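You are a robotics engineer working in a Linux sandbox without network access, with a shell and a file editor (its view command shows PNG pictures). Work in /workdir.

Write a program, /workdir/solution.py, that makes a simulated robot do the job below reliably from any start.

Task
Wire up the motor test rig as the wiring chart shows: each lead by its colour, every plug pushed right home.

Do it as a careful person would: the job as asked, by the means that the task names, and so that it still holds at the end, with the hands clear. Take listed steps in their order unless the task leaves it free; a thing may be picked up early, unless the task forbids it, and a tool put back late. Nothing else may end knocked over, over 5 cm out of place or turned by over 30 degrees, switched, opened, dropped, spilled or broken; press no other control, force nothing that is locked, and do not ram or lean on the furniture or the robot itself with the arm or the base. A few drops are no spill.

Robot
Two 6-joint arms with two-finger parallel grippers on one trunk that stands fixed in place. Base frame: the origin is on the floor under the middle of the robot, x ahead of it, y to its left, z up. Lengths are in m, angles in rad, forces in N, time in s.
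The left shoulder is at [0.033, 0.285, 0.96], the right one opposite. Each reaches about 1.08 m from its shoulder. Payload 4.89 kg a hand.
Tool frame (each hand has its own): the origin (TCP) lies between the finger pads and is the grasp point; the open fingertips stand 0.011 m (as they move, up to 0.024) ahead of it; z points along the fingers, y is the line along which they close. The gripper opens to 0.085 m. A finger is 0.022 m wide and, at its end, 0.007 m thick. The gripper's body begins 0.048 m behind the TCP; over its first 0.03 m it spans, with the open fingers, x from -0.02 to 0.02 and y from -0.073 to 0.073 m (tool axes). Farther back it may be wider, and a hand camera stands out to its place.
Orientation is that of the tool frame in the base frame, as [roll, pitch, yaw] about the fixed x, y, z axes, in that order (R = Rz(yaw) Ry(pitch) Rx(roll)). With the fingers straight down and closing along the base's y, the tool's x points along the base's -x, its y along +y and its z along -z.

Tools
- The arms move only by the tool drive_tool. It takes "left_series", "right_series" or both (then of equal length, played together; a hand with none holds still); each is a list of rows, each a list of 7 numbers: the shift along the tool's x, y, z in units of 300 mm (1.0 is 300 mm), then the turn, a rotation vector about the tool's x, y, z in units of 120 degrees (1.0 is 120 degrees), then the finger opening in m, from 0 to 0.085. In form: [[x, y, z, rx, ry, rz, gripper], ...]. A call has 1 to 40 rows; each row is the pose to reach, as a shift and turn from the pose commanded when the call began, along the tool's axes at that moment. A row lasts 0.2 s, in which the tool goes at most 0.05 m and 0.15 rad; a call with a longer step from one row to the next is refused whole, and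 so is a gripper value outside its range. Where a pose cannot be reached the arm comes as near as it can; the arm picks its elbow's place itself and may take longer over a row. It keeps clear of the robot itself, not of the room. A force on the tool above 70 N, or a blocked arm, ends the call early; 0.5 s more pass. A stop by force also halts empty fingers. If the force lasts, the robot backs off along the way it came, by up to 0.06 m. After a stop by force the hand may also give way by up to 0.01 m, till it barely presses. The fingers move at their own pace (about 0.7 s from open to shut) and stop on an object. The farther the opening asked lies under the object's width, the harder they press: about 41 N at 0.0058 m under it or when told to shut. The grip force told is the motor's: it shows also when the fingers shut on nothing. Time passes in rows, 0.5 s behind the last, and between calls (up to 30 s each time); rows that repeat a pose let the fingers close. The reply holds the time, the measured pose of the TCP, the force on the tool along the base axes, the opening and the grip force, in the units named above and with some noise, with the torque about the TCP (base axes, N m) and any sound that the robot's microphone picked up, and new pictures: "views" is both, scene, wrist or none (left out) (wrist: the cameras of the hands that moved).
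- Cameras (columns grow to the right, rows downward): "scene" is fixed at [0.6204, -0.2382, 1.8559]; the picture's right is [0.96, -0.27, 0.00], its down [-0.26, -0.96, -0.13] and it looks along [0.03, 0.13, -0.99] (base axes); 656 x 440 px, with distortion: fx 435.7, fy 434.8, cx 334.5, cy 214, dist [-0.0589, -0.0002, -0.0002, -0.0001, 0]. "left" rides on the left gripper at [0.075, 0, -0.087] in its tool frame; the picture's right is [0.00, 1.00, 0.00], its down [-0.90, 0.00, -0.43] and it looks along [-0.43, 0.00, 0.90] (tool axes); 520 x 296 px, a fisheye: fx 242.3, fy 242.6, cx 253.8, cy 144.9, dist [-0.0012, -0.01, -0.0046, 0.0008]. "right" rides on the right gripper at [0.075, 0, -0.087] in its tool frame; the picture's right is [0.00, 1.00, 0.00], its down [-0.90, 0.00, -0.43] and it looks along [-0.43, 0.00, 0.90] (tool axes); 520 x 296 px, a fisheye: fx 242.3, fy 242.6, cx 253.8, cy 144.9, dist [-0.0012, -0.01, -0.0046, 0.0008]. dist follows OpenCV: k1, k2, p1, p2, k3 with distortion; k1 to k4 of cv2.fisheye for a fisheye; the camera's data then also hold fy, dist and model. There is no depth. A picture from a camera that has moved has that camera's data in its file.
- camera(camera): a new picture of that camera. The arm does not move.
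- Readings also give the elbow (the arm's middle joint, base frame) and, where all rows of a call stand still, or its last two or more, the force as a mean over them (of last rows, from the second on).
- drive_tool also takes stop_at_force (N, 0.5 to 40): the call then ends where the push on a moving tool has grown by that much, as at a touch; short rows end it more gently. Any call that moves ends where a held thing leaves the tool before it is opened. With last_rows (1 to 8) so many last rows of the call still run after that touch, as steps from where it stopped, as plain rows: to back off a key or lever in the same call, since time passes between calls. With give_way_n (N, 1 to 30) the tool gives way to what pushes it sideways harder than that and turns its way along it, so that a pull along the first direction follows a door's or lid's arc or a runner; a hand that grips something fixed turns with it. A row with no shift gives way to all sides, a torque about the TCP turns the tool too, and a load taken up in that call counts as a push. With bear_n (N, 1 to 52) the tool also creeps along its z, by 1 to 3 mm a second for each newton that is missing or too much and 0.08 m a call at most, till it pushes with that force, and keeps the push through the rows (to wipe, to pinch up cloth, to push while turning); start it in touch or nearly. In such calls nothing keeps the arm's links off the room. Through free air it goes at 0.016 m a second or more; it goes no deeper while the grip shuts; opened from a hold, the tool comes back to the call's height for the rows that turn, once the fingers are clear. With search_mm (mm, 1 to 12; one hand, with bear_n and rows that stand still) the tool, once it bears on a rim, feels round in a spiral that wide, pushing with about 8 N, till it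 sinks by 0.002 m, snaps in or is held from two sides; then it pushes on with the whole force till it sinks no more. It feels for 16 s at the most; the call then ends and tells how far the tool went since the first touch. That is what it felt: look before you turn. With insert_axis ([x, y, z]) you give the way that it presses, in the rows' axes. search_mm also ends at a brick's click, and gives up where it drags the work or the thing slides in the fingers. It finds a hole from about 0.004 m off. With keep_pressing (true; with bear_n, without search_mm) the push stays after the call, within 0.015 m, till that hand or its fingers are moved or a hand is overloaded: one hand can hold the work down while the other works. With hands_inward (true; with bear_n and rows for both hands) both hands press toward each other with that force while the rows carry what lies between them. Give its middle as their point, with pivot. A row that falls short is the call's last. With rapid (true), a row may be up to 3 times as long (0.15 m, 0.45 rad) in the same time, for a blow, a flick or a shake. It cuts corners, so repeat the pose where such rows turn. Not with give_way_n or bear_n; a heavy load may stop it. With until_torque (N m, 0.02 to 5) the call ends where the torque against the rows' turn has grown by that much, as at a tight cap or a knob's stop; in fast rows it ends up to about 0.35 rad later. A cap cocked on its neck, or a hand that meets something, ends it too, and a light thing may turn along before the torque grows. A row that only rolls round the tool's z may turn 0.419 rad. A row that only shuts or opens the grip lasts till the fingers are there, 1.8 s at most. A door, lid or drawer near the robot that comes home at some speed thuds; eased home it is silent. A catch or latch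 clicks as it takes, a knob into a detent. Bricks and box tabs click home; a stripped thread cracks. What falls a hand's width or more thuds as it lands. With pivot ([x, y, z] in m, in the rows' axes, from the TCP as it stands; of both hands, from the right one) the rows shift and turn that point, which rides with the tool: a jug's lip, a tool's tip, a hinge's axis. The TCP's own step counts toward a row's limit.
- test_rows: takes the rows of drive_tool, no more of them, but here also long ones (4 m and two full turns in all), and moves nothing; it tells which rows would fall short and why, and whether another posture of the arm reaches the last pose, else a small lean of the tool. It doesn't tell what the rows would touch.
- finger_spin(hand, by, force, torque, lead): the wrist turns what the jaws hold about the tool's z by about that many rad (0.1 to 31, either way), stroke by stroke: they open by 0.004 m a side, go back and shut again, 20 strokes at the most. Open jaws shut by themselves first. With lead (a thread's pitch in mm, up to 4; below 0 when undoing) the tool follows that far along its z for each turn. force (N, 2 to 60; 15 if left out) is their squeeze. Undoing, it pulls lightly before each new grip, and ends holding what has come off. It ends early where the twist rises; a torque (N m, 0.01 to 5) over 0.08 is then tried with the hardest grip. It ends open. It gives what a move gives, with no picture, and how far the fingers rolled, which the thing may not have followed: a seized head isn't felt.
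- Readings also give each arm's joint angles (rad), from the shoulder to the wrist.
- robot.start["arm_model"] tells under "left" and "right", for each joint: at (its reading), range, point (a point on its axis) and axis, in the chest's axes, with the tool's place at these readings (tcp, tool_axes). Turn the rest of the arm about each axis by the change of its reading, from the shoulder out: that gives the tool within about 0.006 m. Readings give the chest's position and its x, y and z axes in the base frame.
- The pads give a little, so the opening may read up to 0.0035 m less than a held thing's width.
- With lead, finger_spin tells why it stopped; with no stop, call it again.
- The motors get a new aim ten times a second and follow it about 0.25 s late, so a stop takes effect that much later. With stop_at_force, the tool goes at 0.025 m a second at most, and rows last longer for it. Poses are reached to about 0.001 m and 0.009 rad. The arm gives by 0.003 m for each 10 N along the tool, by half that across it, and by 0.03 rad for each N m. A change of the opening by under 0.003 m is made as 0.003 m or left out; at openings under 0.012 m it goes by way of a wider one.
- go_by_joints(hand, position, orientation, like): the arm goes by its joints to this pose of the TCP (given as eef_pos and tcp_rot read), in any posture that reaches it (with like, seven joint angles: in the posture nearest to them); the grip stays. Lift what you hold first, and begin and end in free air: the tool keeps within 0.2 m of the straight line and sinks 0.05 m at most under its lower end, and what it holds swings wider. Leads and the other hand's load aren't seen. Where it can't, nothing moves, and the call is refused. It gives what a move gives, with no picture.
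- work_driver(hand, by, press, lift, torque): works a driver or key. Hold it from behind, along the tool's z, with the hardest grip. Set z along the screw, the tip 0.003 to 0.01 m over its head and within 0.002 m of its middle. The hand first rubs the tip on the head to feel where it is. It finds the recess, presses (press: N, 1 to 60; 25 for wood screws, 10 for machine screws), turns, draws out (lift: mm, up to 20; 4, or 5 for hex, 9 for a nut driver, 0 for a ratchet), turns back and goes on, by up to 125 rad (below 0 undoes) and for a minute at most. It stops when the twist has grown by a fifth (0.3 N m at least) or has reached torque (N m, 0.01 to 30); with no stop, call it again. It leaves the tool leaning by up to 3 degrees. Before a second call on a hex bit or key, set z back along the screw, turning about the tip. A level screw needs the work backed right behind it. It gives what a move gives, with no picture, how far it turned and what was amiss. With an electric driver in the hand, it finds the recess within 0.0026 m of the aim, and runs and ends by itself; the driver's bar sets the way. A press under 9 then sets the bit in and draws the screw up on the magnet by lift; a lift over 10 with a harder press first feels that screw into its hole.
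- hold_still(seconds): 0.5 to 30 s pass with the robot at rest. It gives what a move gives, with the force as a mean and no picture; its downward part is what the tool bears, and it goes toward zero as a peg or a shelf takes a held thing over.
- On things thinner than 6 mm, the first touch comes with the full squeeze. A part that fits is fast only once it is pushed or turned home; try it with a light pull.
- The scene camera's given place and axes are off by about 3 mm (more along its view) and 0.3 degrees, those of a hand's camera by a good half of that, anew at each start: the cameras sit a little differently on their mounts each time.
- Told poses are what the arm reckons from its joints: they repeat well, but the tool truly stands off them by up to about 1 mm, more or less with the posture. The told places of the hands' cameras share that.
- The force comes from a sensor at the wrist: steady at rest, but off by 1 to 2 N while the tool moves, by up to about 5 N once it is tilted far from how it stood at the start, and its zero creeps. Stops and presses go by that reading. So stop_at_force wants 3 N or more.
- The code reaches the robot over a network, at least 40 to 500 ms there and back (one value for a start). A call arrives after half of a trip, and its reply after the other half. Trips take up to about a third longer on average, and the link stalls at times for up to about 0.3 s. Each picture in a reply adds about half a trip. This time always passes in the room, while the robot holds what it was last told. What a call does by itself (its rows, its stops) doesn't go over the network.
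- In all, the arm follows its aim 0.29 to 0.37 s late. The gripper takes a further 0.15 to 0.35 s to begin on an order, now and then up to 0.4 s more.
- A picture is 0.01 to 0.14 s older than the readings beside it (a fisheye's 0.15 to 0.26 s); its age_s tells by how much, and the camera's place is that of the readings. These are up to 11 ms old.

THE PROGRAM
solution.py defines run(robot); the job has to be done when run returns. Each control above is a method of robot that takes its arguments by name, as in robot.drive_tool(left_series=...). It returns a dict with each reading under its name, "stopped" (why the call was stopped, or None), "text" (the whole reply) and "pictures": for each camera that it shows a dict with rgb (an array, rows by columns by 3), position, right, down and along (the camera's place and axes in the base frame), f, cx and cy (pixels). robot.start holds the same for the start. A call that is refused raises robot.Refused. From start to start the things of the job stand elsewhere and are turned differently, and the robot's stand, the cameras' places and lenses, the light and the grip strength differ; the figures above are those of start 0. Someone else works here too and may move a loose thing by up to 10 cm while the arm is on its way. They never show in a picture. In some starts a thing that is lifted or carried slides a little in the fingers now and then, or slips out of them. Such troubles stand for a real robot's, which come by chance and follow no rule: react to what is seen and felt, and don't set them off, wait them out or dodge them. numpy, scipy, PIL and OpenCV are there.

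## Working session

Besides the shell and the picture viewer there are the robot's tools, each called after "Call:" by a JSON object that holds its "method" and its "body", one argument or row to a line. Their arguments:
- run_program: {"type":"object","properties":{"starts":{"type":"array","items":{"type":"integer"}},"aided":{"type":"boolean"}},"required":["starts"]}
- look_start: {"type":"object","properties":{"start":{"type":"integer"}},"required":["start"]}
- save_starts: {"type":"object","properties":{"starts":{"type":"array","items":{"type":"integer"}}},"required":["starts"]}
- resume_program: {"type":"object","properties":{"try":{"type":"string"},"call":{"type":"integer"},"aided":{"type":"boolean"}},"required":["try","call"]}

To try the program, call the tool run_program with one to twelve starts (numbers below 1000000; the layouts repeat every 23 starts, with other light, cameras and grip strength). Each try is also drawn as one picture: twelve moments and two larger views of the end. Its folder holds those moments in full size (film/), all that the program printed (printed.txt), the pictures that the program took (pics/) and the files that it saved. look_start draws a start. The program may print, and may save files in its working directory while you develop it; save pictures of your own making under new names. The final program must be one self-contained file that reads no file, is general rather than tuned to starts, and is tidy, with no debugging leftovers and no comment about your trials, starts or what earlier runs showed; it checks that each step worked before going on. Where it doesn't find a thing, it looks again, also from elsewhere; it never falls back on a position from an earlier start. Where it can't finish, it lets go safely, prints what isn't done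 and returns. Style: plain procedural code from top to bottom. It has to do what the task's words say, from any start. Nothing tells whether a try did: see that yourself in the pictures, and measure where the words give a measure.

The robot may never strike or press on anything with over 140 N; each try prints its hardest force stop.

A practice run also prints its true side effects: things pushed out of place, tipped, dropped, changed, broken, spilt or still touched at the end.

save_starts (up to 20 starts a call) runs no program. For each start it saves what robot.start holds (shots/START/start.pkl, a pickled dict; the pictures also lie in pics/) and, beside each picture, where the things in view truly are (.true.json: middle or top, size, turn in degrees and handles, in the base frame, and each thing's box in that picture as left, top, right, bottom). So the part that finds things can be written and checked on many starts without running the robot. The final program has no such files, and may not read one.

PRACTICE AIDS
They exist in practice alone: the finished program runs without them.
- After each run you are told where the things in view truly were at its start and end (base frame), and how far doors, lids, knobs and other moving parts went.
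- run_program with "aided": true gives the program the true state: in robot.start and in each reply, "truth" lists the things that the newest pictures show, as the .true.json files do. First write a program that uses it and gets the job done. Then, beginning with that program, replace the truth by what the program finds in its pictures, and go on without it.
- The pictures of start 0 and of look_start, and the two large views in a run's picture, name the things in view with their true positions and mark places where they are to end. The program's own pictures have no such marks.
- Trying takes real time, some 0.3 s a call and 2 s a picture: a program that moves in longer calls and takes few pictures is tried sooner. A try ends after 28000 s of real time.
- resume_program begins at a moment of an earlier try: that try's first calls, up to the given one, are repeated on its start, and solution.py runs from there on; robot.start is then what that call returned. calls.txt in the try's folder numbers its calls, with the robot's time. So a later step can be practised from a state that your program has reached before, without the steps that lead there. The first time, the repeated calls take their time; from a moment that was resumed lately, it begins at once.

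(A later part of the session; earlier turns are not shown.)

Call:
{"method": "run_program", "body": {
  "starts": [1000,1001,1002,1003,1004,1005,1006,1007,1008,1009,1010,1011]
}}

```text
start 1000: the program ran to its end; ended at 457 s after 221 calls; force stops 0; side effects: none; picture: runs/020_start1000/film.png
truly, at the start (base frame, m): red lead middle [0.677, 0.347, 0.743]; red plug middle [0.809, 0.348, 0.747], turned -105.0 degrees; red plug middle [0.79, 0.279, 0.747], turned -105.0 degrees; yellow lead middle [0.637, 0.114, 0.744]; yellow plug middle [0.765, 0.153, 0.747], turned -88.0 degrees; yellow plug middle [0.763, 0.077, 0.747], turned -91.0 degrees; black lead middle [0.66, 0.017, 0.743]; black plug middle [0.789, -0.006, 0.747], turned -116.0 degrees; black plug middle [0.757, -0.071, 0.747], turned -116.0 degrees; green lead middle [0.608, -0.242, 0.742]; green plug middle [0.712, -0.161, 0.747], turned -68.0 degrees; green plug middle [0.739, -0.228, 0.747], turned -68.0 degrees; blue lead middle [0.537, -0.365, 0.728]; blue plug middle [0.663, -0.337, 0.747], turned -93.0 degrees; blue plug middle [0.659, -0.408, 0.747], turned -93.0 degrees
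truly, at the end (base frame, m): red lead middle [0.731, 0.144, 0.763]; red plug middle [0.854, 0.192, 0.792], turned -90.0 degrees; red plug middle [0.854, 0.101, 0.792], turned -90.0 degrees; yellow lead middle [0.763, 0.072, 0.769]; yellow plug middle [0.854, 0.248, 0.792], turned -90.0 degrees; yellow plug middle [0.854, -0.102, 0.792], turned -90.0 degrees; black lead middle [0.759, -0.126, 0.768]; black plug middle [0.854, 0.045, 0.792], turned -90.0 degrees; black plug middle [0.854, -0.297, 0.792], turned -90.0 degrees; green lead middle [0.763, -0.182, 0.76]; green plug middle [0.854, -0.011, 0.792], turned -90.0 degrees; green plug middle [0.854, -0.351, 0.792], turned -90.0 degrees; blue lead middle [0.731, -0.199, 0.762]; blue plug middle [0.854, -0.158, 0.792], turned -90.0 degrees; blue plug middle [0.854, -0.243, 0.792], turned -90.0 degrees
All ten plugs are home.

start 1001: the program ran to its end; ended at 530 s after 228 calls; force stops 0; side effects: none; picture: runs/020_start1001/film.png
truly, at the start (base frame, m): red lead middle [0.611, 0.324, 0.742]; red plug middle [0.742, 0.337, 0.747], turned -100.0 degrees; red plug middle [0.729, 0.266, 0.747], turned -100.0 degrees; yellow lead middle [0.66, 0.007, 0.743]; yellow plug middle [0.736, 0.114, 0.747], turned -51.0 degrees; yellow plug middle [0.781, 0.058, 0.747], turned -50.0 degrees; black lead middle [0.649, -0.125, 0.744]; black plug middle [0.753, -0.043, 0.747], turned -67.0 degrees; black plug middle [0.78, -0.111, 0.747], turned -68.0 degrees; green lead middle [0.671, -0.284, 0.743]; green plug middle [0.791, -0.23, 0.747], turned -81.0 degrees; green plug middle [0.802, -0.301, 0.747], turned -81.0 degrees; blue lead middle [0.731, -0.422, 0.743]; blue plug middle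 [0.862, -0.432, 0.747], turned -110.0 degrees; blue plug middle [0.837, -0.5, 0.747], turned -110.0 degrees
truly, at the end (base frame, m): red lead middle [0.731, 0.144, 0.763]; red plug middle [0.854, 0.192, 0.792], turned -90.0 degrees; red plug middle [0.854, 0.101, 0.792], turned -90.0 degrees; yellow lead middle [0.768, 0.074, 0.762]; yellow plug middle [0.854, 0.248, 0.792], turned -90.0 degrees; yellow plug middle [0.854, -0.102, 0.792], turned -90.0 degrees; black lead middle [0.765, -0.126, 0.759]; black plug middle [0.854, 0.045, 0.792], turned -90.0 degrees; black plug middle [0.854, -0.297, 0.792], turned -90.0 degrees; green lead middle [0.762, -0.181, 0.763]; green plug middle [0.854, -0.011, 0.792], turned -90.0 degrees; green plug middle [0.854, -0.351, 0.792], turned -90.0 degrees; blue lead middle [0.731, -0.198, 0.763]; blue plug middle [0.854, -0.158, 0.792], turned -90.0 degrees; blue plug middle [0.854, -0.243, 0.792], turned -90.0 degrees
truly, parts that move: radio tuning knob turns from 0 (shut) to 270 (open) degrees: 0 at the start, 0 to 0 on the way, 0 at the end
All ten plugs are home.

start 1002: the program ran to its end; ended at 543 s after 286 calls; force stops 0; side effects: none; picture: runs/020_start1002/film.png
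truly, at the start (base frame, m): red lead middle [0.716, 0.328, 0.743]; red plug middle [0.841, 0.37, 0.747], turned -87.0 degrees; red plug middle [0.845, 0.298, 0.747], turned -87.0 degrees; yellow lead middle [0.662, 0.084, 0.743]; yellow plug middle [0.79, 0.053, 0.747], turned -119.0 degrees; yellow plug middle [0.755, -0.009, 0.747], turned -119.0 degrees; black lead middle [0.673, -0.103, 0.743]; black plug middle [0.798, -0.06, 0.747], turned -87.0 degrees; black plug middle [0.802, -0.132, 0.747], turned -87.0 degrees; green lead middle [0.649, -0.253, 0.743]; green plug middle [0.767, -0.196, 0.747], turned -80.0 degrees; green plug middle [0.78, -0.267, 0.747], turned -80.0 degrees; blue lead middle [0.649, -0.435, 0.743]; blue plug middle [0.772, -0.388, 0.747], turned -85.0 degrees; blue plug middle [0.778, -0.459, 0.747], turned -85.0 degrees
truly, at the end (base frame, m): red lead middle [0.731, 0.095, 0.763]; red plug middle [0.854, 0.142, 0.792], turned -90.0 degrees; red plug middle [0.854, 0.051, 0.792], turned -90.0 degrees; yellow lead middle [0.763, 0.022, 0.768]; yellow plug middle [0.854, 0.198, 0.792], turned -90.0 degrees; yellow plug middle [0.854, -0.152, 0.792], turned -90.0 degrees; black lead middle [0.76, -0.176, 0.767]; black plug middle [0.854, -0.005, 0.792], turned -90.0 degrees; black plug middle [0.854, -0.347, 0.792], turned -90.0 degrees; green lead middle [0.764, -0.231, 0.759]; green plug middle [0.854, -0.061, 0.792], turned -90.0 degrees; green plug middle [0.854, -0.401, 0.792], turned -90.0 degrees; blue lead middle [0.732, -0.243, 0.762]; blue plug middle [0.854, -0.208, 0.792], turned -90.0 degrees; blue plug middle [0.854, -0.293, 0.792], turned -90.0 degrees
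All ten plugs are home.

start 1003: the program ran to its end; ended at 539 s after 280 calls; force stops 0; side effects: none; picture: runs/020_start1003/film.png
truly, at the start (base frame, m): red lead middle [0.68, 0.301, 0.743]; red plug middle [0.811, 0.284, 0.747], turned -114.0 degrees; red plug middle [0.782, 0.217, 0.747], turned -114.0 degrees; yellow lead middle [0.659, 0.112, 0.743]; yellow plug middle [0.775, 0.171, 0.747], turned -78.0 degrees; yellow plug middle [0.791, 0.101, 0.747], turned -84.0 degrees; black lead middle [0.634, -0.02, 0.745]; black plug middle [0.761, 0.016, 0.747], turned -88.0 degrees; black plug middle [0.761, -0.059, 0.747], turned -91.0 degrees; green lead middle [0.612, -0.167, 0.742]; green plug middle [0.74, -0.198, 0.747], turned -116.0 degrees; green plug middle [0.704, -0.26, 0.747], turned -121.0 degrees; blue lead middle [0.691, -0.561, 0.743]; blue plug middle [0.768, -0.454, 0.747], turned -52.0 degrees; blue plug middle [0.813, -0.511, 0.747], turned -52.0 degrees
truly, at the end (base frame, m): red lead middle [0.731, 0.093, 0.763]; red plug middle [0.854, 0.142, 0.792], turned -90.0 degrees; red plug middle [0.854, 0.051, 0.792], turned -90.0 degrees; yellow lead middle [0.766, 0.023, 0.764]; yellow plug middle [0.854, 0.198, 0.792], turned -90.0 degrees; yellow plug middle [0.854, -0.152, 0.792], turned -90.0 degrees; black lead middle [0.763, -0.176, 0.761]; black plug middle [0.854, -0.005, 0.792], turned -90.0 degrees; black plug middle [0.854, -0.347, 0.792], turned -90.0 degrees; green lead middle [0.764, -0.231, 0.759]; green plug middle [0.854, -0.061, 0.792], turned -90.0 degrees; green plug middle [0.854, -0.401, 0.792], turned -90.0 degrees; blue lead middle [0.731, -0.248, 0.763]; blue plug middle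 [0.854, -0.208, 0.792], turned -90.0 degrees; blue plug middle [0.854, -0.293, 0.792], turned -90.0 degrees
truly, parts that move: radio tuning knob turns from 0 (shut) to 270 (open) degrees: 0 at the start, 0 to 0 on the way, 0 at the end
All ten plugs are home.

start 1004: the program ran to its end; ended at 723 s after 385 calls; force stops 0; side effects: none; picture: runs/020_start1004/film.png
truly, at the start (base frame, m): red lead middle [0.604, 0.195, 0.742]; red plug middle [0.719, 0.263, 0.747], turned -75.0 degrees; red plug middle [0.732, 0.193, 0.747], turned -76.0 degrees; yellow lead middle [0.65, 0.065, 0.744]; yellow plug middle [0.774, 0.113, 0.747], turned -82.0 degrees; yellow plug middle [0.779, 0.041, 0.747], turned -87.0 degrees; black lead middle [0.649, -0.102, 0.743]; black plug middle [0.765, -0.04, 0.747], turned -78.0 degrees; black plug middle [0.781, -0.11, 0.747], turned -78.0 degrees; green lead middle [0.675, -0.301, 0.743]; green plug middle [0.793, -0.24, 0.747], turned -79.0 degrees; green plug middle [0.807, -0.311, 0.747], turned -79.0 degrees; blue lead middle [0.667, -0.346, 0.744]; blue plug middle [0.793, -0.386, 0.747], turned -123.0 degrees; blue plug middle [0.753, -0.446, 0.747], turned -122.0 degrees
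truly, at the end (base frame, m): red lead middle [0.731, 0.093, 0.763]; red plug middle [0.854, 0.142, 0.792], turned -90.0 degrees; red plug middle [0.854, 0.051, 0.792], turned -90.0 degrees; yellow lead middle [0.764, 0.023, 0.767]; yellow plug middle [0.854, 0.198, 0.792], turned -90.0 degrees; yellow plug middle [0.854, -0.152, 0.792], turned -90.0 degrees; black lead middle [0.76, -0.177, 0.766]; black plug middle [0.854, -0.005, 0.792], turned -90.0 degrees; black plug middle [0.854, -0.347, 0.792], turned -90.0 degrees; green lead middle [0.77, -0.23, 0.779]; green plug middle [0.854, -0.061, 0.792], turned 90.0 degrees; green plug middle [0.854, -0.401, 0.792], turned -90.0 degrees; blue lead middle [0.736, -0.231, 0.761]; blue plug middle [0.854, -0.208, 0.792], turned -90.0 degrees; blue plug middle [0.854, -0.293, 0.792], turned -90.0 degrees; wiring chart middle [1.142, -0.154, 0.873], turned -93.0 degrees
truly, parts that move: radio tuning knob turns from 0 (shut) to 270 (open) degrees: 0 at the start, 0 to 0 on the way, 0 at the end
All ten plugs are home.

start 1005: the program ran to its end; ended at 493 s after 229 calls; force stops 0; side effects: none; picture: runs/020_start1005/film.png
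truly, at the start (base frame, m): red lead middle [0.597, 0.189, 0.743]; red plug middle [0.689, 0.284, 0.747], turned -60.0 degrees; red plug middle [0.724, 0.221, 0.747], turned -59.0 degrees; yellow lead middle [0.648, 0.091, 0.744]; yellow plug middle [0.762, 0.159, 0.747], turned -76.0 degrees; yellow plug middle [0.78, 0.089, 0.747], turned -76.0 degrees; black lead middle [0.666, -0.083, 0.743]; black plug middle [0.797, -0.099, 0.747], turned -113.0 degrees; black plug middle [0.769, -0.166, 0.747], turned -113.0 degrees; green lead middle [0.675, -0.245, 0.743]; green plug middle [0.807, -0.237, 0.747], turned -102.0 degrees; green plug middle [0.791, -0.308, 0.747], turned -102.0 degrees; blue lead middle [0.615, -0.536, 0.742]; blue plug middle [0.712, -0.447, 0.747], turned -63.0 degrees; blue plug middle [0.744, -0.511, 0.747], turned -63.0 degrees
truly, at the end (base frame, m): red lead middle [0.731, 0.098, 0.762]; red plug middle [0.854, 0.142, 0.792], turned -90.0 degrees; red plug middle [0.854, 0.051, 0.792], turned -90.0 degrees; yellow lead middle [0.761, 0.023, 0.771]; yellow plug middle [0.854, 0.198, 0.792], turned -90.0 degrees; yellow plug middle [0.854, -0.152, 0.792], turned -90.0 degrees; black lead middle [0.764, -0.175, 0.762]; black plug middle [0.854, -0.005, 0.792], turned -90.0 degrees; black plug middle [0.854, -0.347, 0.792], turned -90.0 degrees; green lead middle [0.763, -0.231, 0.76]; green plug middle [0.854, -0.061, 0.792], turned -90.0 degrees; green plug middle [0.854, -0.401, 0.792], turned -90.0 degrees; blue lead middle [0.731, -0.249, 0.763]; blue plug middle [0.854, -0.208, 0.792], turned -90.0 degrees; blue plug middle [0.854, -0.293, 0.792], turned -90.0 degrees; radio volume knob middle [0.531, 0.698, 0.906], turned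 to 0.0 degrees (shut 0.0, open 270.0)
truly, parts that move: radio tuning knob turns from 0 (shut) to 270 (open) degrees: 0 at the start, 0 to 0 on the way, 0 at the end; radio volume knob turns from 0 (shut) to 270 (open) degrees: 0 at the start, 0 to 0 on the way, 0 at the end
All ten plugs are home.

start 1006: the program ran to its end; ended at 535 s after 288 calls; force stops 0; side effects: none; picture: runs/020_start1006/film.png
truly, at the start (base frame, m): red lead middle [0.638, 0.34, 0.743]; red plug middle [0.762, 0.296, 0.747], turned -126.0 degrees; red plug middle [0.72, 0.237, 0.747], turned -126.0 degrees; yellow lead middle [0.65, 0.047, 0.743]; yellow plug middle [0.752, 0.13, 0.747], turned -66.0 degrees; yellow plug middle [0.781, 0.064, 0.747], turned -66.0 degrees; black lead middle [0.688, -0.075, 0.743]; black plug middle [0.813, -0.033, 0.747], turned -87.0 degrees; black plug middle [0.816, -0.105, 0.747], turned -87.0 degrees; green lead middle [0.625, -0.216, 0.743]; green plug middle [0.747, -0.168, 0.747], turned -85.0 degrees; green plug middle [0.754, -0.24, 0.747], turned -85.0 degrees; blue lead middle [0.683, -0.457, 0.743]; blue plug middle [0.782, -0.371, 0.747], turned -65.0 degrees; blue plug middle [0.813, -0.436, 0.747], turned -65.0 degrees
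truly, at the end (base frame, m): red lead middle [0.731, 0.144, 0.763]; red plug middle [0.854, 0.192, 0.792], turned -90.0 degrees; red plug middle [0.854, 0.101, 0.792], turned -90.0 degrees; yellow lead middle [0.765, 0.073, 0.766]; yellow plug middle [0.854, 0.248, 0.792], turned -90.0 degrees; yellow plug middle [0.854, -0.102, 0.792], turned -90.0 degrees; black lead middle [0.766, -0.125, 0.758]; black plug middle [0.854, 0.045, 0.792], turned -90.0 degrees; black plug middle [0.854, -0.297, 0.792], turned -90.0 degrees; green lead middle [0.763, -0.183, 0.76]; green plug middle [0.854, -0.011, 0.792], turned -90.0 degrees; green plug middle [0.854, -0.351, 0.792], turned -90.0 degrees; blue lead middle [0.731, -0.197, 0.763]; blue plug middle [0.854, -0.158, 0.792], turned -90.0 degrees; blue plug middle [0.854, -0.243, 0.792], turned -90.0 degrees; radio tuning knob middle [0.531, 0.701, 0.906], turned to 0.0 degrees (shut 0.0, open 270.0)
truly, parts that move: radio tuning knob turns from 0 (shut) to 270 (open) degrees: 0 at the start, 0 to 0 on the way, 0 at the end
All ten plugs are home.

start 1007: the program ran to its end; ended at 570 s after 273 calls; force stops 0; side effects: none; picture: runs/020_start1007/film.png
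truly, at the start (base frame, m): red lead middle [0.689, 0.3, 0.743]; red plug middle [0.82, 0.311, 0.747], turned -101.0 degrees; red plug middle [0.806, 0.241, 0.747], turned -101.0 degrees; yellow lead middle [0.675, 0.024, 0.743]; yellow plug middle [0.805, 0.047, 0.747], turned -96.0 degrees; yellow plug middle [0.798, -0.025, 0.747], turned -96.0 degrees; black lead middle [0.672, -0.142, 0.743]; black plug middle [0.801, -0.117, 0.747], turned -95.0 degrees; black plug middle [0.795, -0.189, 0.747], turned -95.0 degrees; green lead middle [0.656, -0.343, 0.743]; green plug middle [0.761, -0.263, 0.747], turned -69.0 degrees; green plug middle [0.787, -0.33, 0.747], turned -69.0 degrees; blue lead middle [0.713, -0.582, 0.742]; blue plug middle [0.805, -0.483, 0.747], turned -51.0 degrees; blue plug middle [0.85, -0.539, 0.747], turned -51.0 degrees
truly, at the end (base frame, m): red lead middle [0.731, 0.094, 0.763]; red plug middle [0.854, 0.142, 0.792], turned -90.0 degrees; red plug middle [0.854, 0.051, 0.792], turned -90.0 degrees; yellow lead middle [0.766, 0.023, 0.764]; yellow plug middle [0.854, 0.198, 0.792], turned -90.0 degrees; yellow plug middle [0.854, -0.152, 0.792], turned -90.0 degrees; black lead middle [0.765, -0.176, 0.759]; black plug middle [0.854, -0.005, 0.792], turned -90.0 degrees; black plug middle [0.854, -0.347, 0.792], turned -90.0 degrees; green lead middle [0.764, -0.231, 0.762]; green plug middle [0.854, -0.061, 0.792], turned -90.0 degrees; green plug middle [0.854, -0.401, 0.792], turned -90.0 degrees; blue lead middle [0.738, -0.249, 0.767]; blue plug middle [0.854, -0.293, 0.792], turned -90.0 degrees; blue plug middle [0.854, -0.208, 0.792], turned -90.0 degrees
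All ten plugs are home.

start 1008: the program ran to its end; ended at 579 s after 279 calls; force stops 0; side effects: none; picture: runs/020_start1008/film.png
truly, at the start (base frame, m): red lead middle [0.67, 0.266, 0.743]; red plug middle [0.795, 0.306, 0.747], turned -88.0 degrees; red plug middle [0.798, 0.234, 0.747], turned -87.0 degrees; yellow lead middle [0.664, 0.164, 0.744]; yellow plug middle [0.796, 0.155, 0.747], turned -110.0 degrees; yellow plug middle [0.771, 0.088, 0.747], turned -111.0 degrees; black lead middle [0.671, -0.057, 0.743]; black plug middle [0.792, -0.001, 0.747], turned -81.0 degrees; black plug middle [0.8, -0.074, 0.747], turned -81.0 degrees; green lead middle [0.662, -0.205, 0.744]; green plug middle [0.792, -0.226, 0.747], turned -114.0 degrees; green plug middle [0.761, -0.291, 0.747], turned -115.0 degrees; blue lead middle [0.609, -0.542, 0.742]; blue plug middle [0.685, -0.434, 0.747], turned -51.0 degrees; blue plug middle [0.73, -0.49, 0.747], turned -51.0 degrees
truly, at the end (base frame, m): red lead middle [0.736, 0.075, 0.761]; red plug middle [0.854, 0.142, 0.792], turned -90.0 degrees; red plug middle [0.854, 0.051, 0.792], turned -90.0 degrees; yellow lead middle [0.763, 0.02, 0.766]; yellow plug middle [0.854, 0.198, 0.792], turned -89.0 degrees; yellow plug middle [0.854, -0.152, 0.792], turned -90.0 degrees; black lead middle [0.766, -0.177, 0.759]; black plug middle [0.854, -0.005, 0.792], turned -90.0 degrees; black plug middle [0.854, -0.347, 0.792], turned -90.0 degrees; green lead middle [0.763, -0.231, 0.76]; green plug middle [0.854, -0.061, 0.792], turned -90.0 degrees; green plug middle [0.854, -0.401, 0.792], turned -90.0 degrees; blue lead middle [0.731, -0.248, 0.763]; blue plug middle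 [0.854, -0.208, 0.792], turned -90.0 degrees; blue plug middle [0.854, -0.293, 0.792], turned -90.0 degrees; wiring chart middle [1.134, -0.159, 0.873], turned -91.0 degrees
truly, parts that move: radio tuning knob turns from 0 (shut) to 270 (open) degrees: 0 at the start, 0 to 0 on the way, 0 at the end
All ten plugs are home.

start 1009: the program ran to its end; ended at 1233 s after 671 calls; force stops 1, the hardest at 79 N; side effects: none; picture: runs/020_start1009/film.png
truly, at the start (base frame, m): red lead middle [0.646, 0.238, 0.743]; red plug middle [0.769, 0.286, 0.747], turned -85.0 degrees; red plug middle [0.776, 0.214, 0.747], turned -85.0 degrees; yellow lead middle [0.618, 0.018, 0.743]; yellow plug middle [0.724, 0.103, 0.747], turned -69.0 degrees; yellow plug middle [0.744, 0.032, 0.747], turned -64.0 degrees; black lead middle [0.687, -0.106, 0.744]; black plug middle [0.818, -0.071, 0.747], turned -84.0 degrees; black plug middle [0.811, -0.143, 0.747], turned -93.0 degrees; green lead middle [0.643, -0.255, 0.743]; green plug middle [0.773, -0.22, 0.747], turned -93.0 degrees; green plug middle [0.769, -0.291, 0.747], turned -97.0 degrees; blue lead middle [0.638, -0.338, 0.744]; blue plug middle [0.765, -0.374, 0.747], turned -122.0 degrees; blue plug middle [0.728, -0.436, 0.747], turned -121.0 degrees
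truly, at the end (base frame, m): red lead middle [0.731, 0.146, 0.762]; red plug middle [0.854, 0.192, 0.792], turned -90.0 degrees; red plug middle [0.854, 0.101, 0.792], turned -90.0 degrees; yellow lead middle [0.769, 0.057, 0.779]; yellow plug middle [0.854, 0.248, 0.792], turned -90.0 degrees; yellow plug middle [0.854, -0.102, 0.792], turned -90.0 degrees; black lead middle [0.753, -0.126, 0.804]; black plug middle [0.854, 0.045, 0.792], turned -90.0 degrees; black plug middle [0.854, -0.297, 0.792], turned -90.0 degrees; green lead middle [0.775, -0.237, 0.755]; green plug middle [0.77, -0.308, 0.747], turned 132.0 degrees; green plug middle [0.853, -0.351, 0.792], turned -90.0 degrees; blue lead middle [0.75, -0.161, 0.796]; blue plug middle [0.853, -0.158, 0.792], turned -90.0 degrees; blue plug middle [0.853, -0.243, 0.792], turned -90.0 degrees
truly, parts that move: radio tuning knob turns from 0 (shut) to 270 (open) degrees: 0 at the start, 0 to 0 on the way, 0 at the end
Not done: socket 5 from the left lacks its green plug.

start 1010: the program ran to its end; ended at 431 s after 210 calls; force stops 0; side effects: none; picture: runs/020_start1010/film.png
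truly, at the start (base frame, m): red lead middle [0.681, 0.329, 0.743]; red plug middle [0.79, 0.403, 0.747], turned -71.0 degrees; red plug middle [0.813, 0.335, 0.747], turned -71.0 degrees; yellow lead middle [0.67, 0.19, 0.744]; yellow plug middle [0.802, 0.187, 0.747], turned -105.0 degrees; yellow plug middle [0.781, 0.118, 0.747], turned -107.0 degrees; black lead middle [0.656, -0.087, 0.745]; black plug middle [0.771, -0.008, 0.747], turned -70.0 degrees; black plug middle [0.796, -0.076, 0.747], turned -70.0 degrees; green lead middle [0.593, -0.127, 0.742]; green plug middle [0.723, -0.145, 0.747], turned -114.0 degrees; green plug middle [0.694, -0.211, 0.747], turned -114.0 degrees; blue lead middle [0.67, -0.227, 0.743]; blue plug middle [0.795, -0.271, 0.747], turned -125.0 degrees; blue plug middle [0.753, -0.33, 0.747], turned -125.0 degrees
truly, at the end (base frame, m): red lead middle [0.731, 0.144, 0.763]; red plug middle [0.854, 0.192, 0.792], turned -90.0 degrees; red plug middle [0.854, 0.101, 0.792], turned -90.0 degrees; yellow lead middle [0.762, 0.073, 0.77]; yellow plug middle [0.854, 0.248, 0.792], turned -90.0 degrees; yellow plug middle [0.854, -0.102, 0.792], turned -90.0 degrees; black lead middle [0.754, -0.126, 0.769]; black plug middle [0.854, 0.045, 0.792], turned -90.0 degrees; black plug middle [0.854, -0.297, 0.792], turned -90.0 degrees; green lead middle [0.758, -0.18, 0.77]; green plug middle [0.854, -0.011, 0.792], turned -90.0 degrees; green plug middle [0.854, -0.351, 0.792], turned -90.0 degrees; blue lead middle [0.732, -0.197, 0.76]; blue plug middle [0.854, -0.158, 0.792], turned -90.0 degrees; blue plug middle [0.854, -0.243, 0.792], turned -90.0 degrees
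truly, parts that move: radio tuning knob turns from 0 (shut) to 270 (open) degrees: 0 at the start, 0 to 0 on the way, 0 at the end
All ten plugs are home.

start 1011: the program ran to its end; ended at 527 s after 261 calls; force stops 0; side effects: none; picture: runs/020_start1011/film.png
truly, at the start (base frame, m): red lead middle [0.66, 0.285, 0.743]; red plug middle [0.791, 0.278, 0.747], turned -109.0 degrees; red plug middle [0.768, 0.21, 0.747], turned -109.0 degrees; yellow lead middle [0.634, 0.129, 0.743]; yellow plug middle [0.766, 0.121, 0.747], turned -109.0 degrees; yellow plug middle [0.742, 0.053, 0.747], turned -109.0 degrees; black lead middle [0.64, -0.154, 0.743]; black plug middle [0.744, -0.06, 0.747], turned -63.0 degrees; black plug middle [0.777, -0.124, 0.747], turned -63.0 degrees; green lead middle [0.584, -0.187, 0.741]; green plug middle [0.714, -0.212, 0.747], turned -117.0 degrees; green plug middle [0.681, -0.276, 0.747], turned -117.0 degrees; blue lead middle [0.663, -0.479, 0.743]; blue plug middle [0.793, -0.455, 0.747], turned -95.0 degrees; blue plug middle [0.786, -0.526, 0.747], turned -95.0 degrees
truly, at the end (base frame, m): red lead middle [0.731, 0.093, 0.763]; red plug middle [0.854, 0.142, 0.792], turned -90.0 degrees; red plug middle [0.854, 0.051, 0.792], turned -90.0 degrees; yellow lead middle [0.765, 0.022, 0.766]; yellow plug middle [0.854, 0.198, 0.792], turned -90.0 degrees; yellow plug middle [0.854, -0.152, 0.792], turned -90.0 degrees; black lead middle [0.758, -0.176, 0.762]; black plug middle [0.854, -0.005, 0.792], turned -90.0 degrees; black plug middle [0.854, -0.347, 0.792], turned -90.0 degrees; green lead middle [0.764, -0.23, 0.759]; green plug middle [0.854, -0.061, 0.792], turned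 -90.0 degrees; green plug middle [0.854, -0.401, 0.792], turned -90.0 degrees; blue lead middle [0.731, -0.248, 0.763]; blue plug middle [0.854, -0.208, 0.792], turned -90.0 degrees; blue plug middle [0.854, -0.293, 0.792], turned -90.0 degrees
truly, parts that move: radio tuning knob turns from 0 (shut) to 270 (open) degrees: 0 at the start, 0 to 0 on the way, 0 at the end
All ten plugs are home.
```

```bash
cd /workdir && ls && ls runs | tail -30 && cat runs/020_start1009/printed.txt
```

```text
__pycache__
base.py
brief.py
build.sh
calib.py
cam.py
data.py
e1.py
e2.py
e3.py
e4.py
e5.py
mkexp.sh
mont.py
odd.py
off.py
pics
pk.py
plug.py
pv.py
rig.py
rigs.pkl
runs
shots
solution.py
src
src_v2
src_v3
src_v4
src_v5
src_v6
src_v7
start0
stats.py
sub.py
t1.py
t10.py
t11.py
t12.py
t13.py
t14.py
t15.py
t16.py
t17.py
t18.py
t19.py
t19b.py
t2.py
t20.py
t21.py
t22.py
t23.py
t24.py
t25.py
t26.py
t27.py
t28.py
t29.py
t3.py
t30.py
t31.py
t32.py
t33.py
t34.py
t35.py
t36.py
t37.py
t38.py
t39.py
t4.py
t40.py
t41.py
t42.py
t43.py
t44.py
t5.py
t6.py
t7.py
t8.py
t9.py
tmp
015_start156
015_start158
015_start159
016_start156
017_start156
018_start156
019_start161
019_start162
019_start163
019_start165
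019_start166
019_start167
019_start173
019_start175
019_start177
019_start179
019_start180
019_start183
020_start1000
020_start1001
020_start1002
020_start1003
020_start1004
020_start1005
020_start1006
020_start1007
020_start1008
020_start1009
020_start1010
020_start1011
Not done: socket 5 from the left lacks its green plug.
```

```bash
cd /workdir && cat src/a_head.py src/b_*.py | head -700
```

```text
"""Wire up the motor test rig as its wiring chart shows.

The hand cameras find the row of sockets, the chart and the plugs. One plug at
a time is taken from above by its flat sides, carried level to its socket and
pushed home; every step is checked by sight or by feel before the next.

A plug's pose is [x, y, z, yaw, pitch] of the middle of its body; the rig's is
[x, y, z, yaw] of its leftmost socket; a tool's is (position, rotation matrix).
`w` holds the robot, its last readings and all that has been found or done so far.
"""
from collections import Counter
from functools import lru_cache
from itertools import islice, permutations, product
from types import SimpleNamespace

import cv2
import numpy as np
from scipy.optimize import least_squares
from scipy.signal import find_peaks
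from scipy.spatial.transform import Rotation

HANDS = ('left', 'right')
SIDE = {'left': 1, 'right': -1}
UP = np.array([0.0, 0.0, 1.0])

# The rig's make: its sockets from left to right.
RING_COLOURS = ['red', 'red', 'red', 'black', 'green', 'red', 'black', 'red', 'black', 'green']
RING_PLACES = np.array([0, 0.056, 0.147, 0.203, 0.259, 0.350, 0.406, 0.491, 0.545, 0.599])
SOCKET_HEIGHT, BOARD_SPAN = 0.0518, (-0.06, 0.65)

# The bench, measured from the rig (along, back, up). A cabinet stands at its left end and a wall at its right.
BENCH_DEPTH, BENCH_SPAN = 0.285, (-0.21, 0.81)
CABINET_CORNER, WALL = (-0.215, 0.105, 0.135), 0.855
WRIST_ROOM = 0.08

# The leads' make. Hues are (log red/green, log green/blue) against the bench top.
COLOURS = ['red', 'yellow', 'black', 'green', 'blue']
HUES = {'red': (1.0, -0.05), 'green': (-0.85, 0.4), 'blue': (-0.54, -0.72), 'yellow': (0.06, 1.05)}
HALF_LENGTH, HALF_WIDTH, PIN, CORD_LENGTH = 0.017, 0.007, 0.018, 0.44

# How much red, green and blue light the chart's inks take from the paper, in the order of COLOURS.
INKS = np.array([(0.25, 0.67, 0.7), (0.16, 0.28, 0.95), (0.56, 0.58, 0.59), (0.68, 0.37, 0.63), (0.76, 0.61, 0.22)])


def box(*spans):
    return np.array(list(product(*spans)), float)


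def cone(*rings):
    return np.array([[x, r * np.cos(a), r * np.sin(a)] for x, r in rings for a in np.arange(8) * np.pi / 4])


# A plug's parts as the corners of convex solids, x along its pin.
BODY = np.array([corner + 0.0033 * np.sign(corner) * out / np.linalg.norm(out)
                 for corner in box((-0.0147, 0.014), (-0.0038, 0.0038), (-0.0038, 0.0038))
                 for out in box((0, 1), (0, 1), (0, 1))[1:]])
SLEEVE = cone((-0.017, 0.0054), (-0.031, 0.003))
NOSE = cone((0.019, 0.0035), (0.037, 0.0035))
TAIL = cone((-0.032, 0.005), (-0.046, 0.011))

WIDE, AJAR, NARROW = 0.085, 0.026, 0.016

# Points all over the gripper, ajar, in its tool frame: fingers and links, body, camera, connector.
GRIPPER = np.concatenate([
    *(box(np.linspace(-1, 1, 5) * np.interp(z, [-0.013, -0.01], [0.019, 0.011]),
          np.linspace(-1, 1, 13) * np.interp(z, [-0.047, -0.013, -0.01, 0.011, 0.023],
                                             [0.073, 0.046, 0.028, 0.028, 0.021]), [z])
      for z in np.arange(0.0234, -0.1, -0.006)),
    box(np.linspace(-0.04, 0.04, 7), np.linspace(-0.045, 0.045, 7), np.arange(-0.078, -0.18, -0.01)),
    box(np.linspace(0.05, 0.095, 4), np.linspace(-0.025, 0.025, 5), (-0.107, -0.087, -0.07)),
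    box((-0.07, -0.055), (-0.02, 0, 0.02), (-0.135, -0.115, -0.095))])

PLUG_LEANS, CORD_LEANS = (0.25, 0.45, 0.1, 0.6), (0.0, 0.25, -0.25, 0.45, -0.45, 0.6, -0.6)
MOST_YAW = 2.3
NO_CORDS = np.zeros((0, 3))
ENTRIES = box(np.arange(-6, 7) * 0.004, np.arange(-3, 4) * 0.008)
LINK, ROOM_CELL = 0.005, 0.003
ROUNDS = 60


# ---------------------------------------------------------------- geometry

def heading(yaw):
    """The level directions ahead and to the left of this yaw."""
    return np.array([np.cos(yaw), np.sin(yaw), 0.0]), np.array([-np.sin(yaw), np.cos(yaw), 0.0])


def wrap(angle):
    return (angle + np.pi) % (2 * np.pi) - np.pi


def axes_of(yaw, pitch=0.0):
    """Columns: ahead (raised by pitch), left, up."""
    ahead, left = heading(yaw)
    c, s = np.cos(pitch), np.sin(pitch)
    return np.array([c * ahead + s * UP, left, c * UP - s * ahead]).T


def tool_axes(yaw, lean):
    """Fingers down and leaning ahead, the camera behind them."""
    return axes_of(yaw, lean) * [-1, 1, -1]


def tip_reach(width):
    """How far the fingertips stand ahead of the TCP at this opening."""
    return 0.011 + 0.013 * np.sqrt(max(0.0, 1 - (width / WIDE) ** 2))


def sockets_of(rig):
    return rig[:3] - np.outer(RING_PLACES, heading(rig[3])[1])


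def before_rig(rig, along, back, up):
    """The point so far along the row of sockets, back from it and above the bench."""
    ahead, left = heading(rig[3])
    along, back, up = (np.asarray(v)[..., None] for v in (along, back, up))
    return rig[:3] - along * left - back * ahead + (up - SOCKET_HEIGHT) * UP


def from_rig(rig, points):
    """The reverse: along, back and up of these points."""
    ahead, left = heading(rig[3])
    return (rig[:3] - points) @ left, (rig[:3] - points) @ ahead, points[..., 2] - rig[2] + SOCKET_HEIGHT


def in_socket(rig, index, depth=PIN):
    """The pose of a plug whose pin is so deep in this socket."""
    return np.r_[before_rig(rig, RING_PLACES[index], HALF_LENGTH + PIN - depth, SOCKET_HEIGHT), rig[3], 0]


def project(pic, points):
    """Base frame points to pixels of a hand camera."""
    q = (points - pic['position']) @ pic['axes'].T
    k = pic['dist']
    rho = np.hypot(q[..., 0], q[..., 1]) + 1e-12
    t = np.minimum(np.arctan2(rho, q[..., 2]), 1.6)
    t2 = t * t
    s = t * (1 + t2 * (k[0] + t2 * (k[1] + t2 * (k[2] + t2 * k[3])))) / rho
    return np.stack([pic['f'] * q[..., 0] * s + pic['cx'], pic['fy'] * q[..., 1] * s + pic['cy']], -1)


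def rays(pic, pixels):
    """Pixels of a hand camera to directions in the base frame."""
    x, y = (pixels[..., 0] - pic['cx']) / pic['f'], (pixels[..., 1] - pic['cy']) / pic['fy']
    k = pic['dist']
    t = r = np.hypot(x, y) + 1e-12
    for _ in range(8):
        t2 = t * t
        t = np.minimum(r / (1 + t2 * (k[0] + t2 * (k[1] + t2 * (k[2] + t2 * k[3])))), 1.6)
    return np.stack([x / r * np.sin(t), y / r * np.sin(t), np.cos(t)], -1) @ pic['axes']


def sample(pic, image, points):
    """The image's values at a grid of points; zero outside the picture."""
    uv = project(pic, points).astype(np.float32)
    return cv2.remap(image, uv[..., 0], uv[..., 1], cv2.INTER_LINEAR)


# ---------------------------------------------------------------- the arms

def tool_pose(w, hand):
    return np.array(w.now[hand + '_eef_pos']), Rotation.from_euler('xyz', w.now[hand + '_tcp_rot']).as_matrix()


def opening(w, hand):
    return w.now[hand + '_gripper_width']


def force(w, hand):
    mean = w.now.get(hand + '_mean force')
    return np.array(w.now[hand + '_contact_force'] if mean is None or w.now['stopped'] else mean)


def arm_pose(w, hand, joints):
    """The tool's pose, the Jacobian and the wrist's place at these joint angles."""
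    model = w.robot.start['arm_model'][hand]
    R, t = np.array(w.now['chest axes']).T, np.array(w.now['chest position'])
    points, axes = [], []
    turns = Rotation.from_rotvec(np.array(model['axis']) * (joints - model['at'])[:, None]).as_matrix()
    for point, axis, turn in zip(np.array(model['point']), model['axis'], turns):
        points.append(R @ point + t)
        axes.append(R @ axis)
        t, R = t + R @ (point - turn @ point), R @ turn
    tcp = R @ model['tcp'] + t
    return tcp, R @ np.array(model['tool_axes']).T, np.r_[np.cross(axes, tcp - points).T, np.array(axes).T], points[4]


def near_furniture(w, points, margin=0.0):
    """Which of these points lie within this margin of the cabinet or the wall."""
    along, back, up = from_rig(w.rig, points)
    end, front, top = CABINET_CORNER
    return (along < end + margin) & (back > front - margin) & (up < top + margin) | (along > WALL - margin)


def ease(w, hand, pose):
    """How far the elbow is bent at this pose; 0 where it is out of reach or the wrist would meet the furniture."""
    model = w.robot.start['arm_model'][hand]
    joints = np.array(model['at'])
    low, high = np.array(model['range']).T
    for _ in range(50):
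        p, R, J, wrist = arm_pose(w, hand, joints)
        error = np.r_[pose[0] - p, Rotation.from_matrix(pose[1] @ R.T).as_rotvec()]
        if np.abs(error).max() < 1e-3:
            return joints[3] * (abs(joints[6]) < high[6] - 0.15 and not near_furniture(w, wrist, WRIST_ROOM))
        change = J.T @ np.linalg.solve(J @ J.T + 1e-4 * np.eye(6), error)
        joints = np.clip(joints + change * min(1, 0.3 / np.abs(change).max()), low, high)
    return 0.0


def can_reach(w, hand, *poses):
    return all(ease(w, hand, pose) > 0.4 for pose in poses)


def yaw_and_lean(R):
    return np.arctan2(-R[0, 1], R[1, 1]), np.arctan2(-R[2, 0], -R[2, 2])


def between(start, poses, step):
    """Poses a row apart. The yaw never passes through 'backwards', where the wrist's range ends."""
    out = []
    for end in poses:
        a, b = np.array(yaw_and_lean(start[1])), np.array(yaw_and_lean(end[1]))
        turn = 0.135 * min(1, step / 0.02)
        n = max(1, int(np.ceil(max(np.linalg.norm(end[0] - start[0]) / step, np.linalg.norm(b - a) / turn))))
        out += [(start[0] + (end[0] - start[0]) * t, tool_axes(*(a + (b - a) * t))) for t in np.arange(1, n) / n]
        out.append(end)
        start = end
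    return out


def row_for(w, hand, pose):
    p, R = w.aim[hand]
    shift, turn = R.T @ (pose[0] - p), Rotation.from_matrix(R.T @ pose[1]).as_rotvec()
    return np.r_[shift / 0.3, turn / np.radians(120), w.grip[hand]].tolist()


def drive(w, paths, grips=None, step=0.04, hold=2, **options):
    """Lead each hand through its poses. Tells whether nothing stopped it."""
    w.grip.update(grips or {})
    series = {hand: between(w.aim[hand], poses, step) for hand, poses in paths.items()}
    length = max(map(len, series.values())) + hold
    for first in range(0, length, 40):
        last = min(first + 40, length)
        parts = {hand: [poses[min(i, len(poses) - 1)] for i in range(first, last)] for hand, poses in series.items()}
        rows = {hand + '_series': [row_for(w, hand, pose) for pose in part] for hand, part in parts.items()}
        try:
            w.now = w.robot.drive_tool(**rows, **options)
        except w.robot.Refused:
            return False
        w.sounds |= {sound for sound in ('snap', 'pop') if sound in str(w.now.get('heard'))}
        for hand, part in parts.items():
            w.aim[hand] = tool_pose(w, hand) if w.now['stopped'] else part[-1]
        if w.now['stopped']:
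            return False
    return True


def move(w, hand, *poses, grip=None, **options):
    return drive(w, {hand: poses}, None if grip is None else {hand: grip}, **options)


def shifted(pose, shift):
    return pose[0] + shift, pose[1]


def set_grip(w, hand, width):
    return move(w, hand, w.aim[hand], grip=width)


def settle(w, hand, pose):
    """After a stop the commanded pose is known only roughly: correct it by where the hand came to rest."""
    for _ in range(2):
        p, R = tool_pose(w, hand)
        if np.linalg.norm(p - pose[0]) < 0.0009 and Rotation.from_matrix(R.T @ pose[1]).magnitude() < 0.012:
            break
        w.aim[hand] = p, R
        move(w, hand, pose)
```

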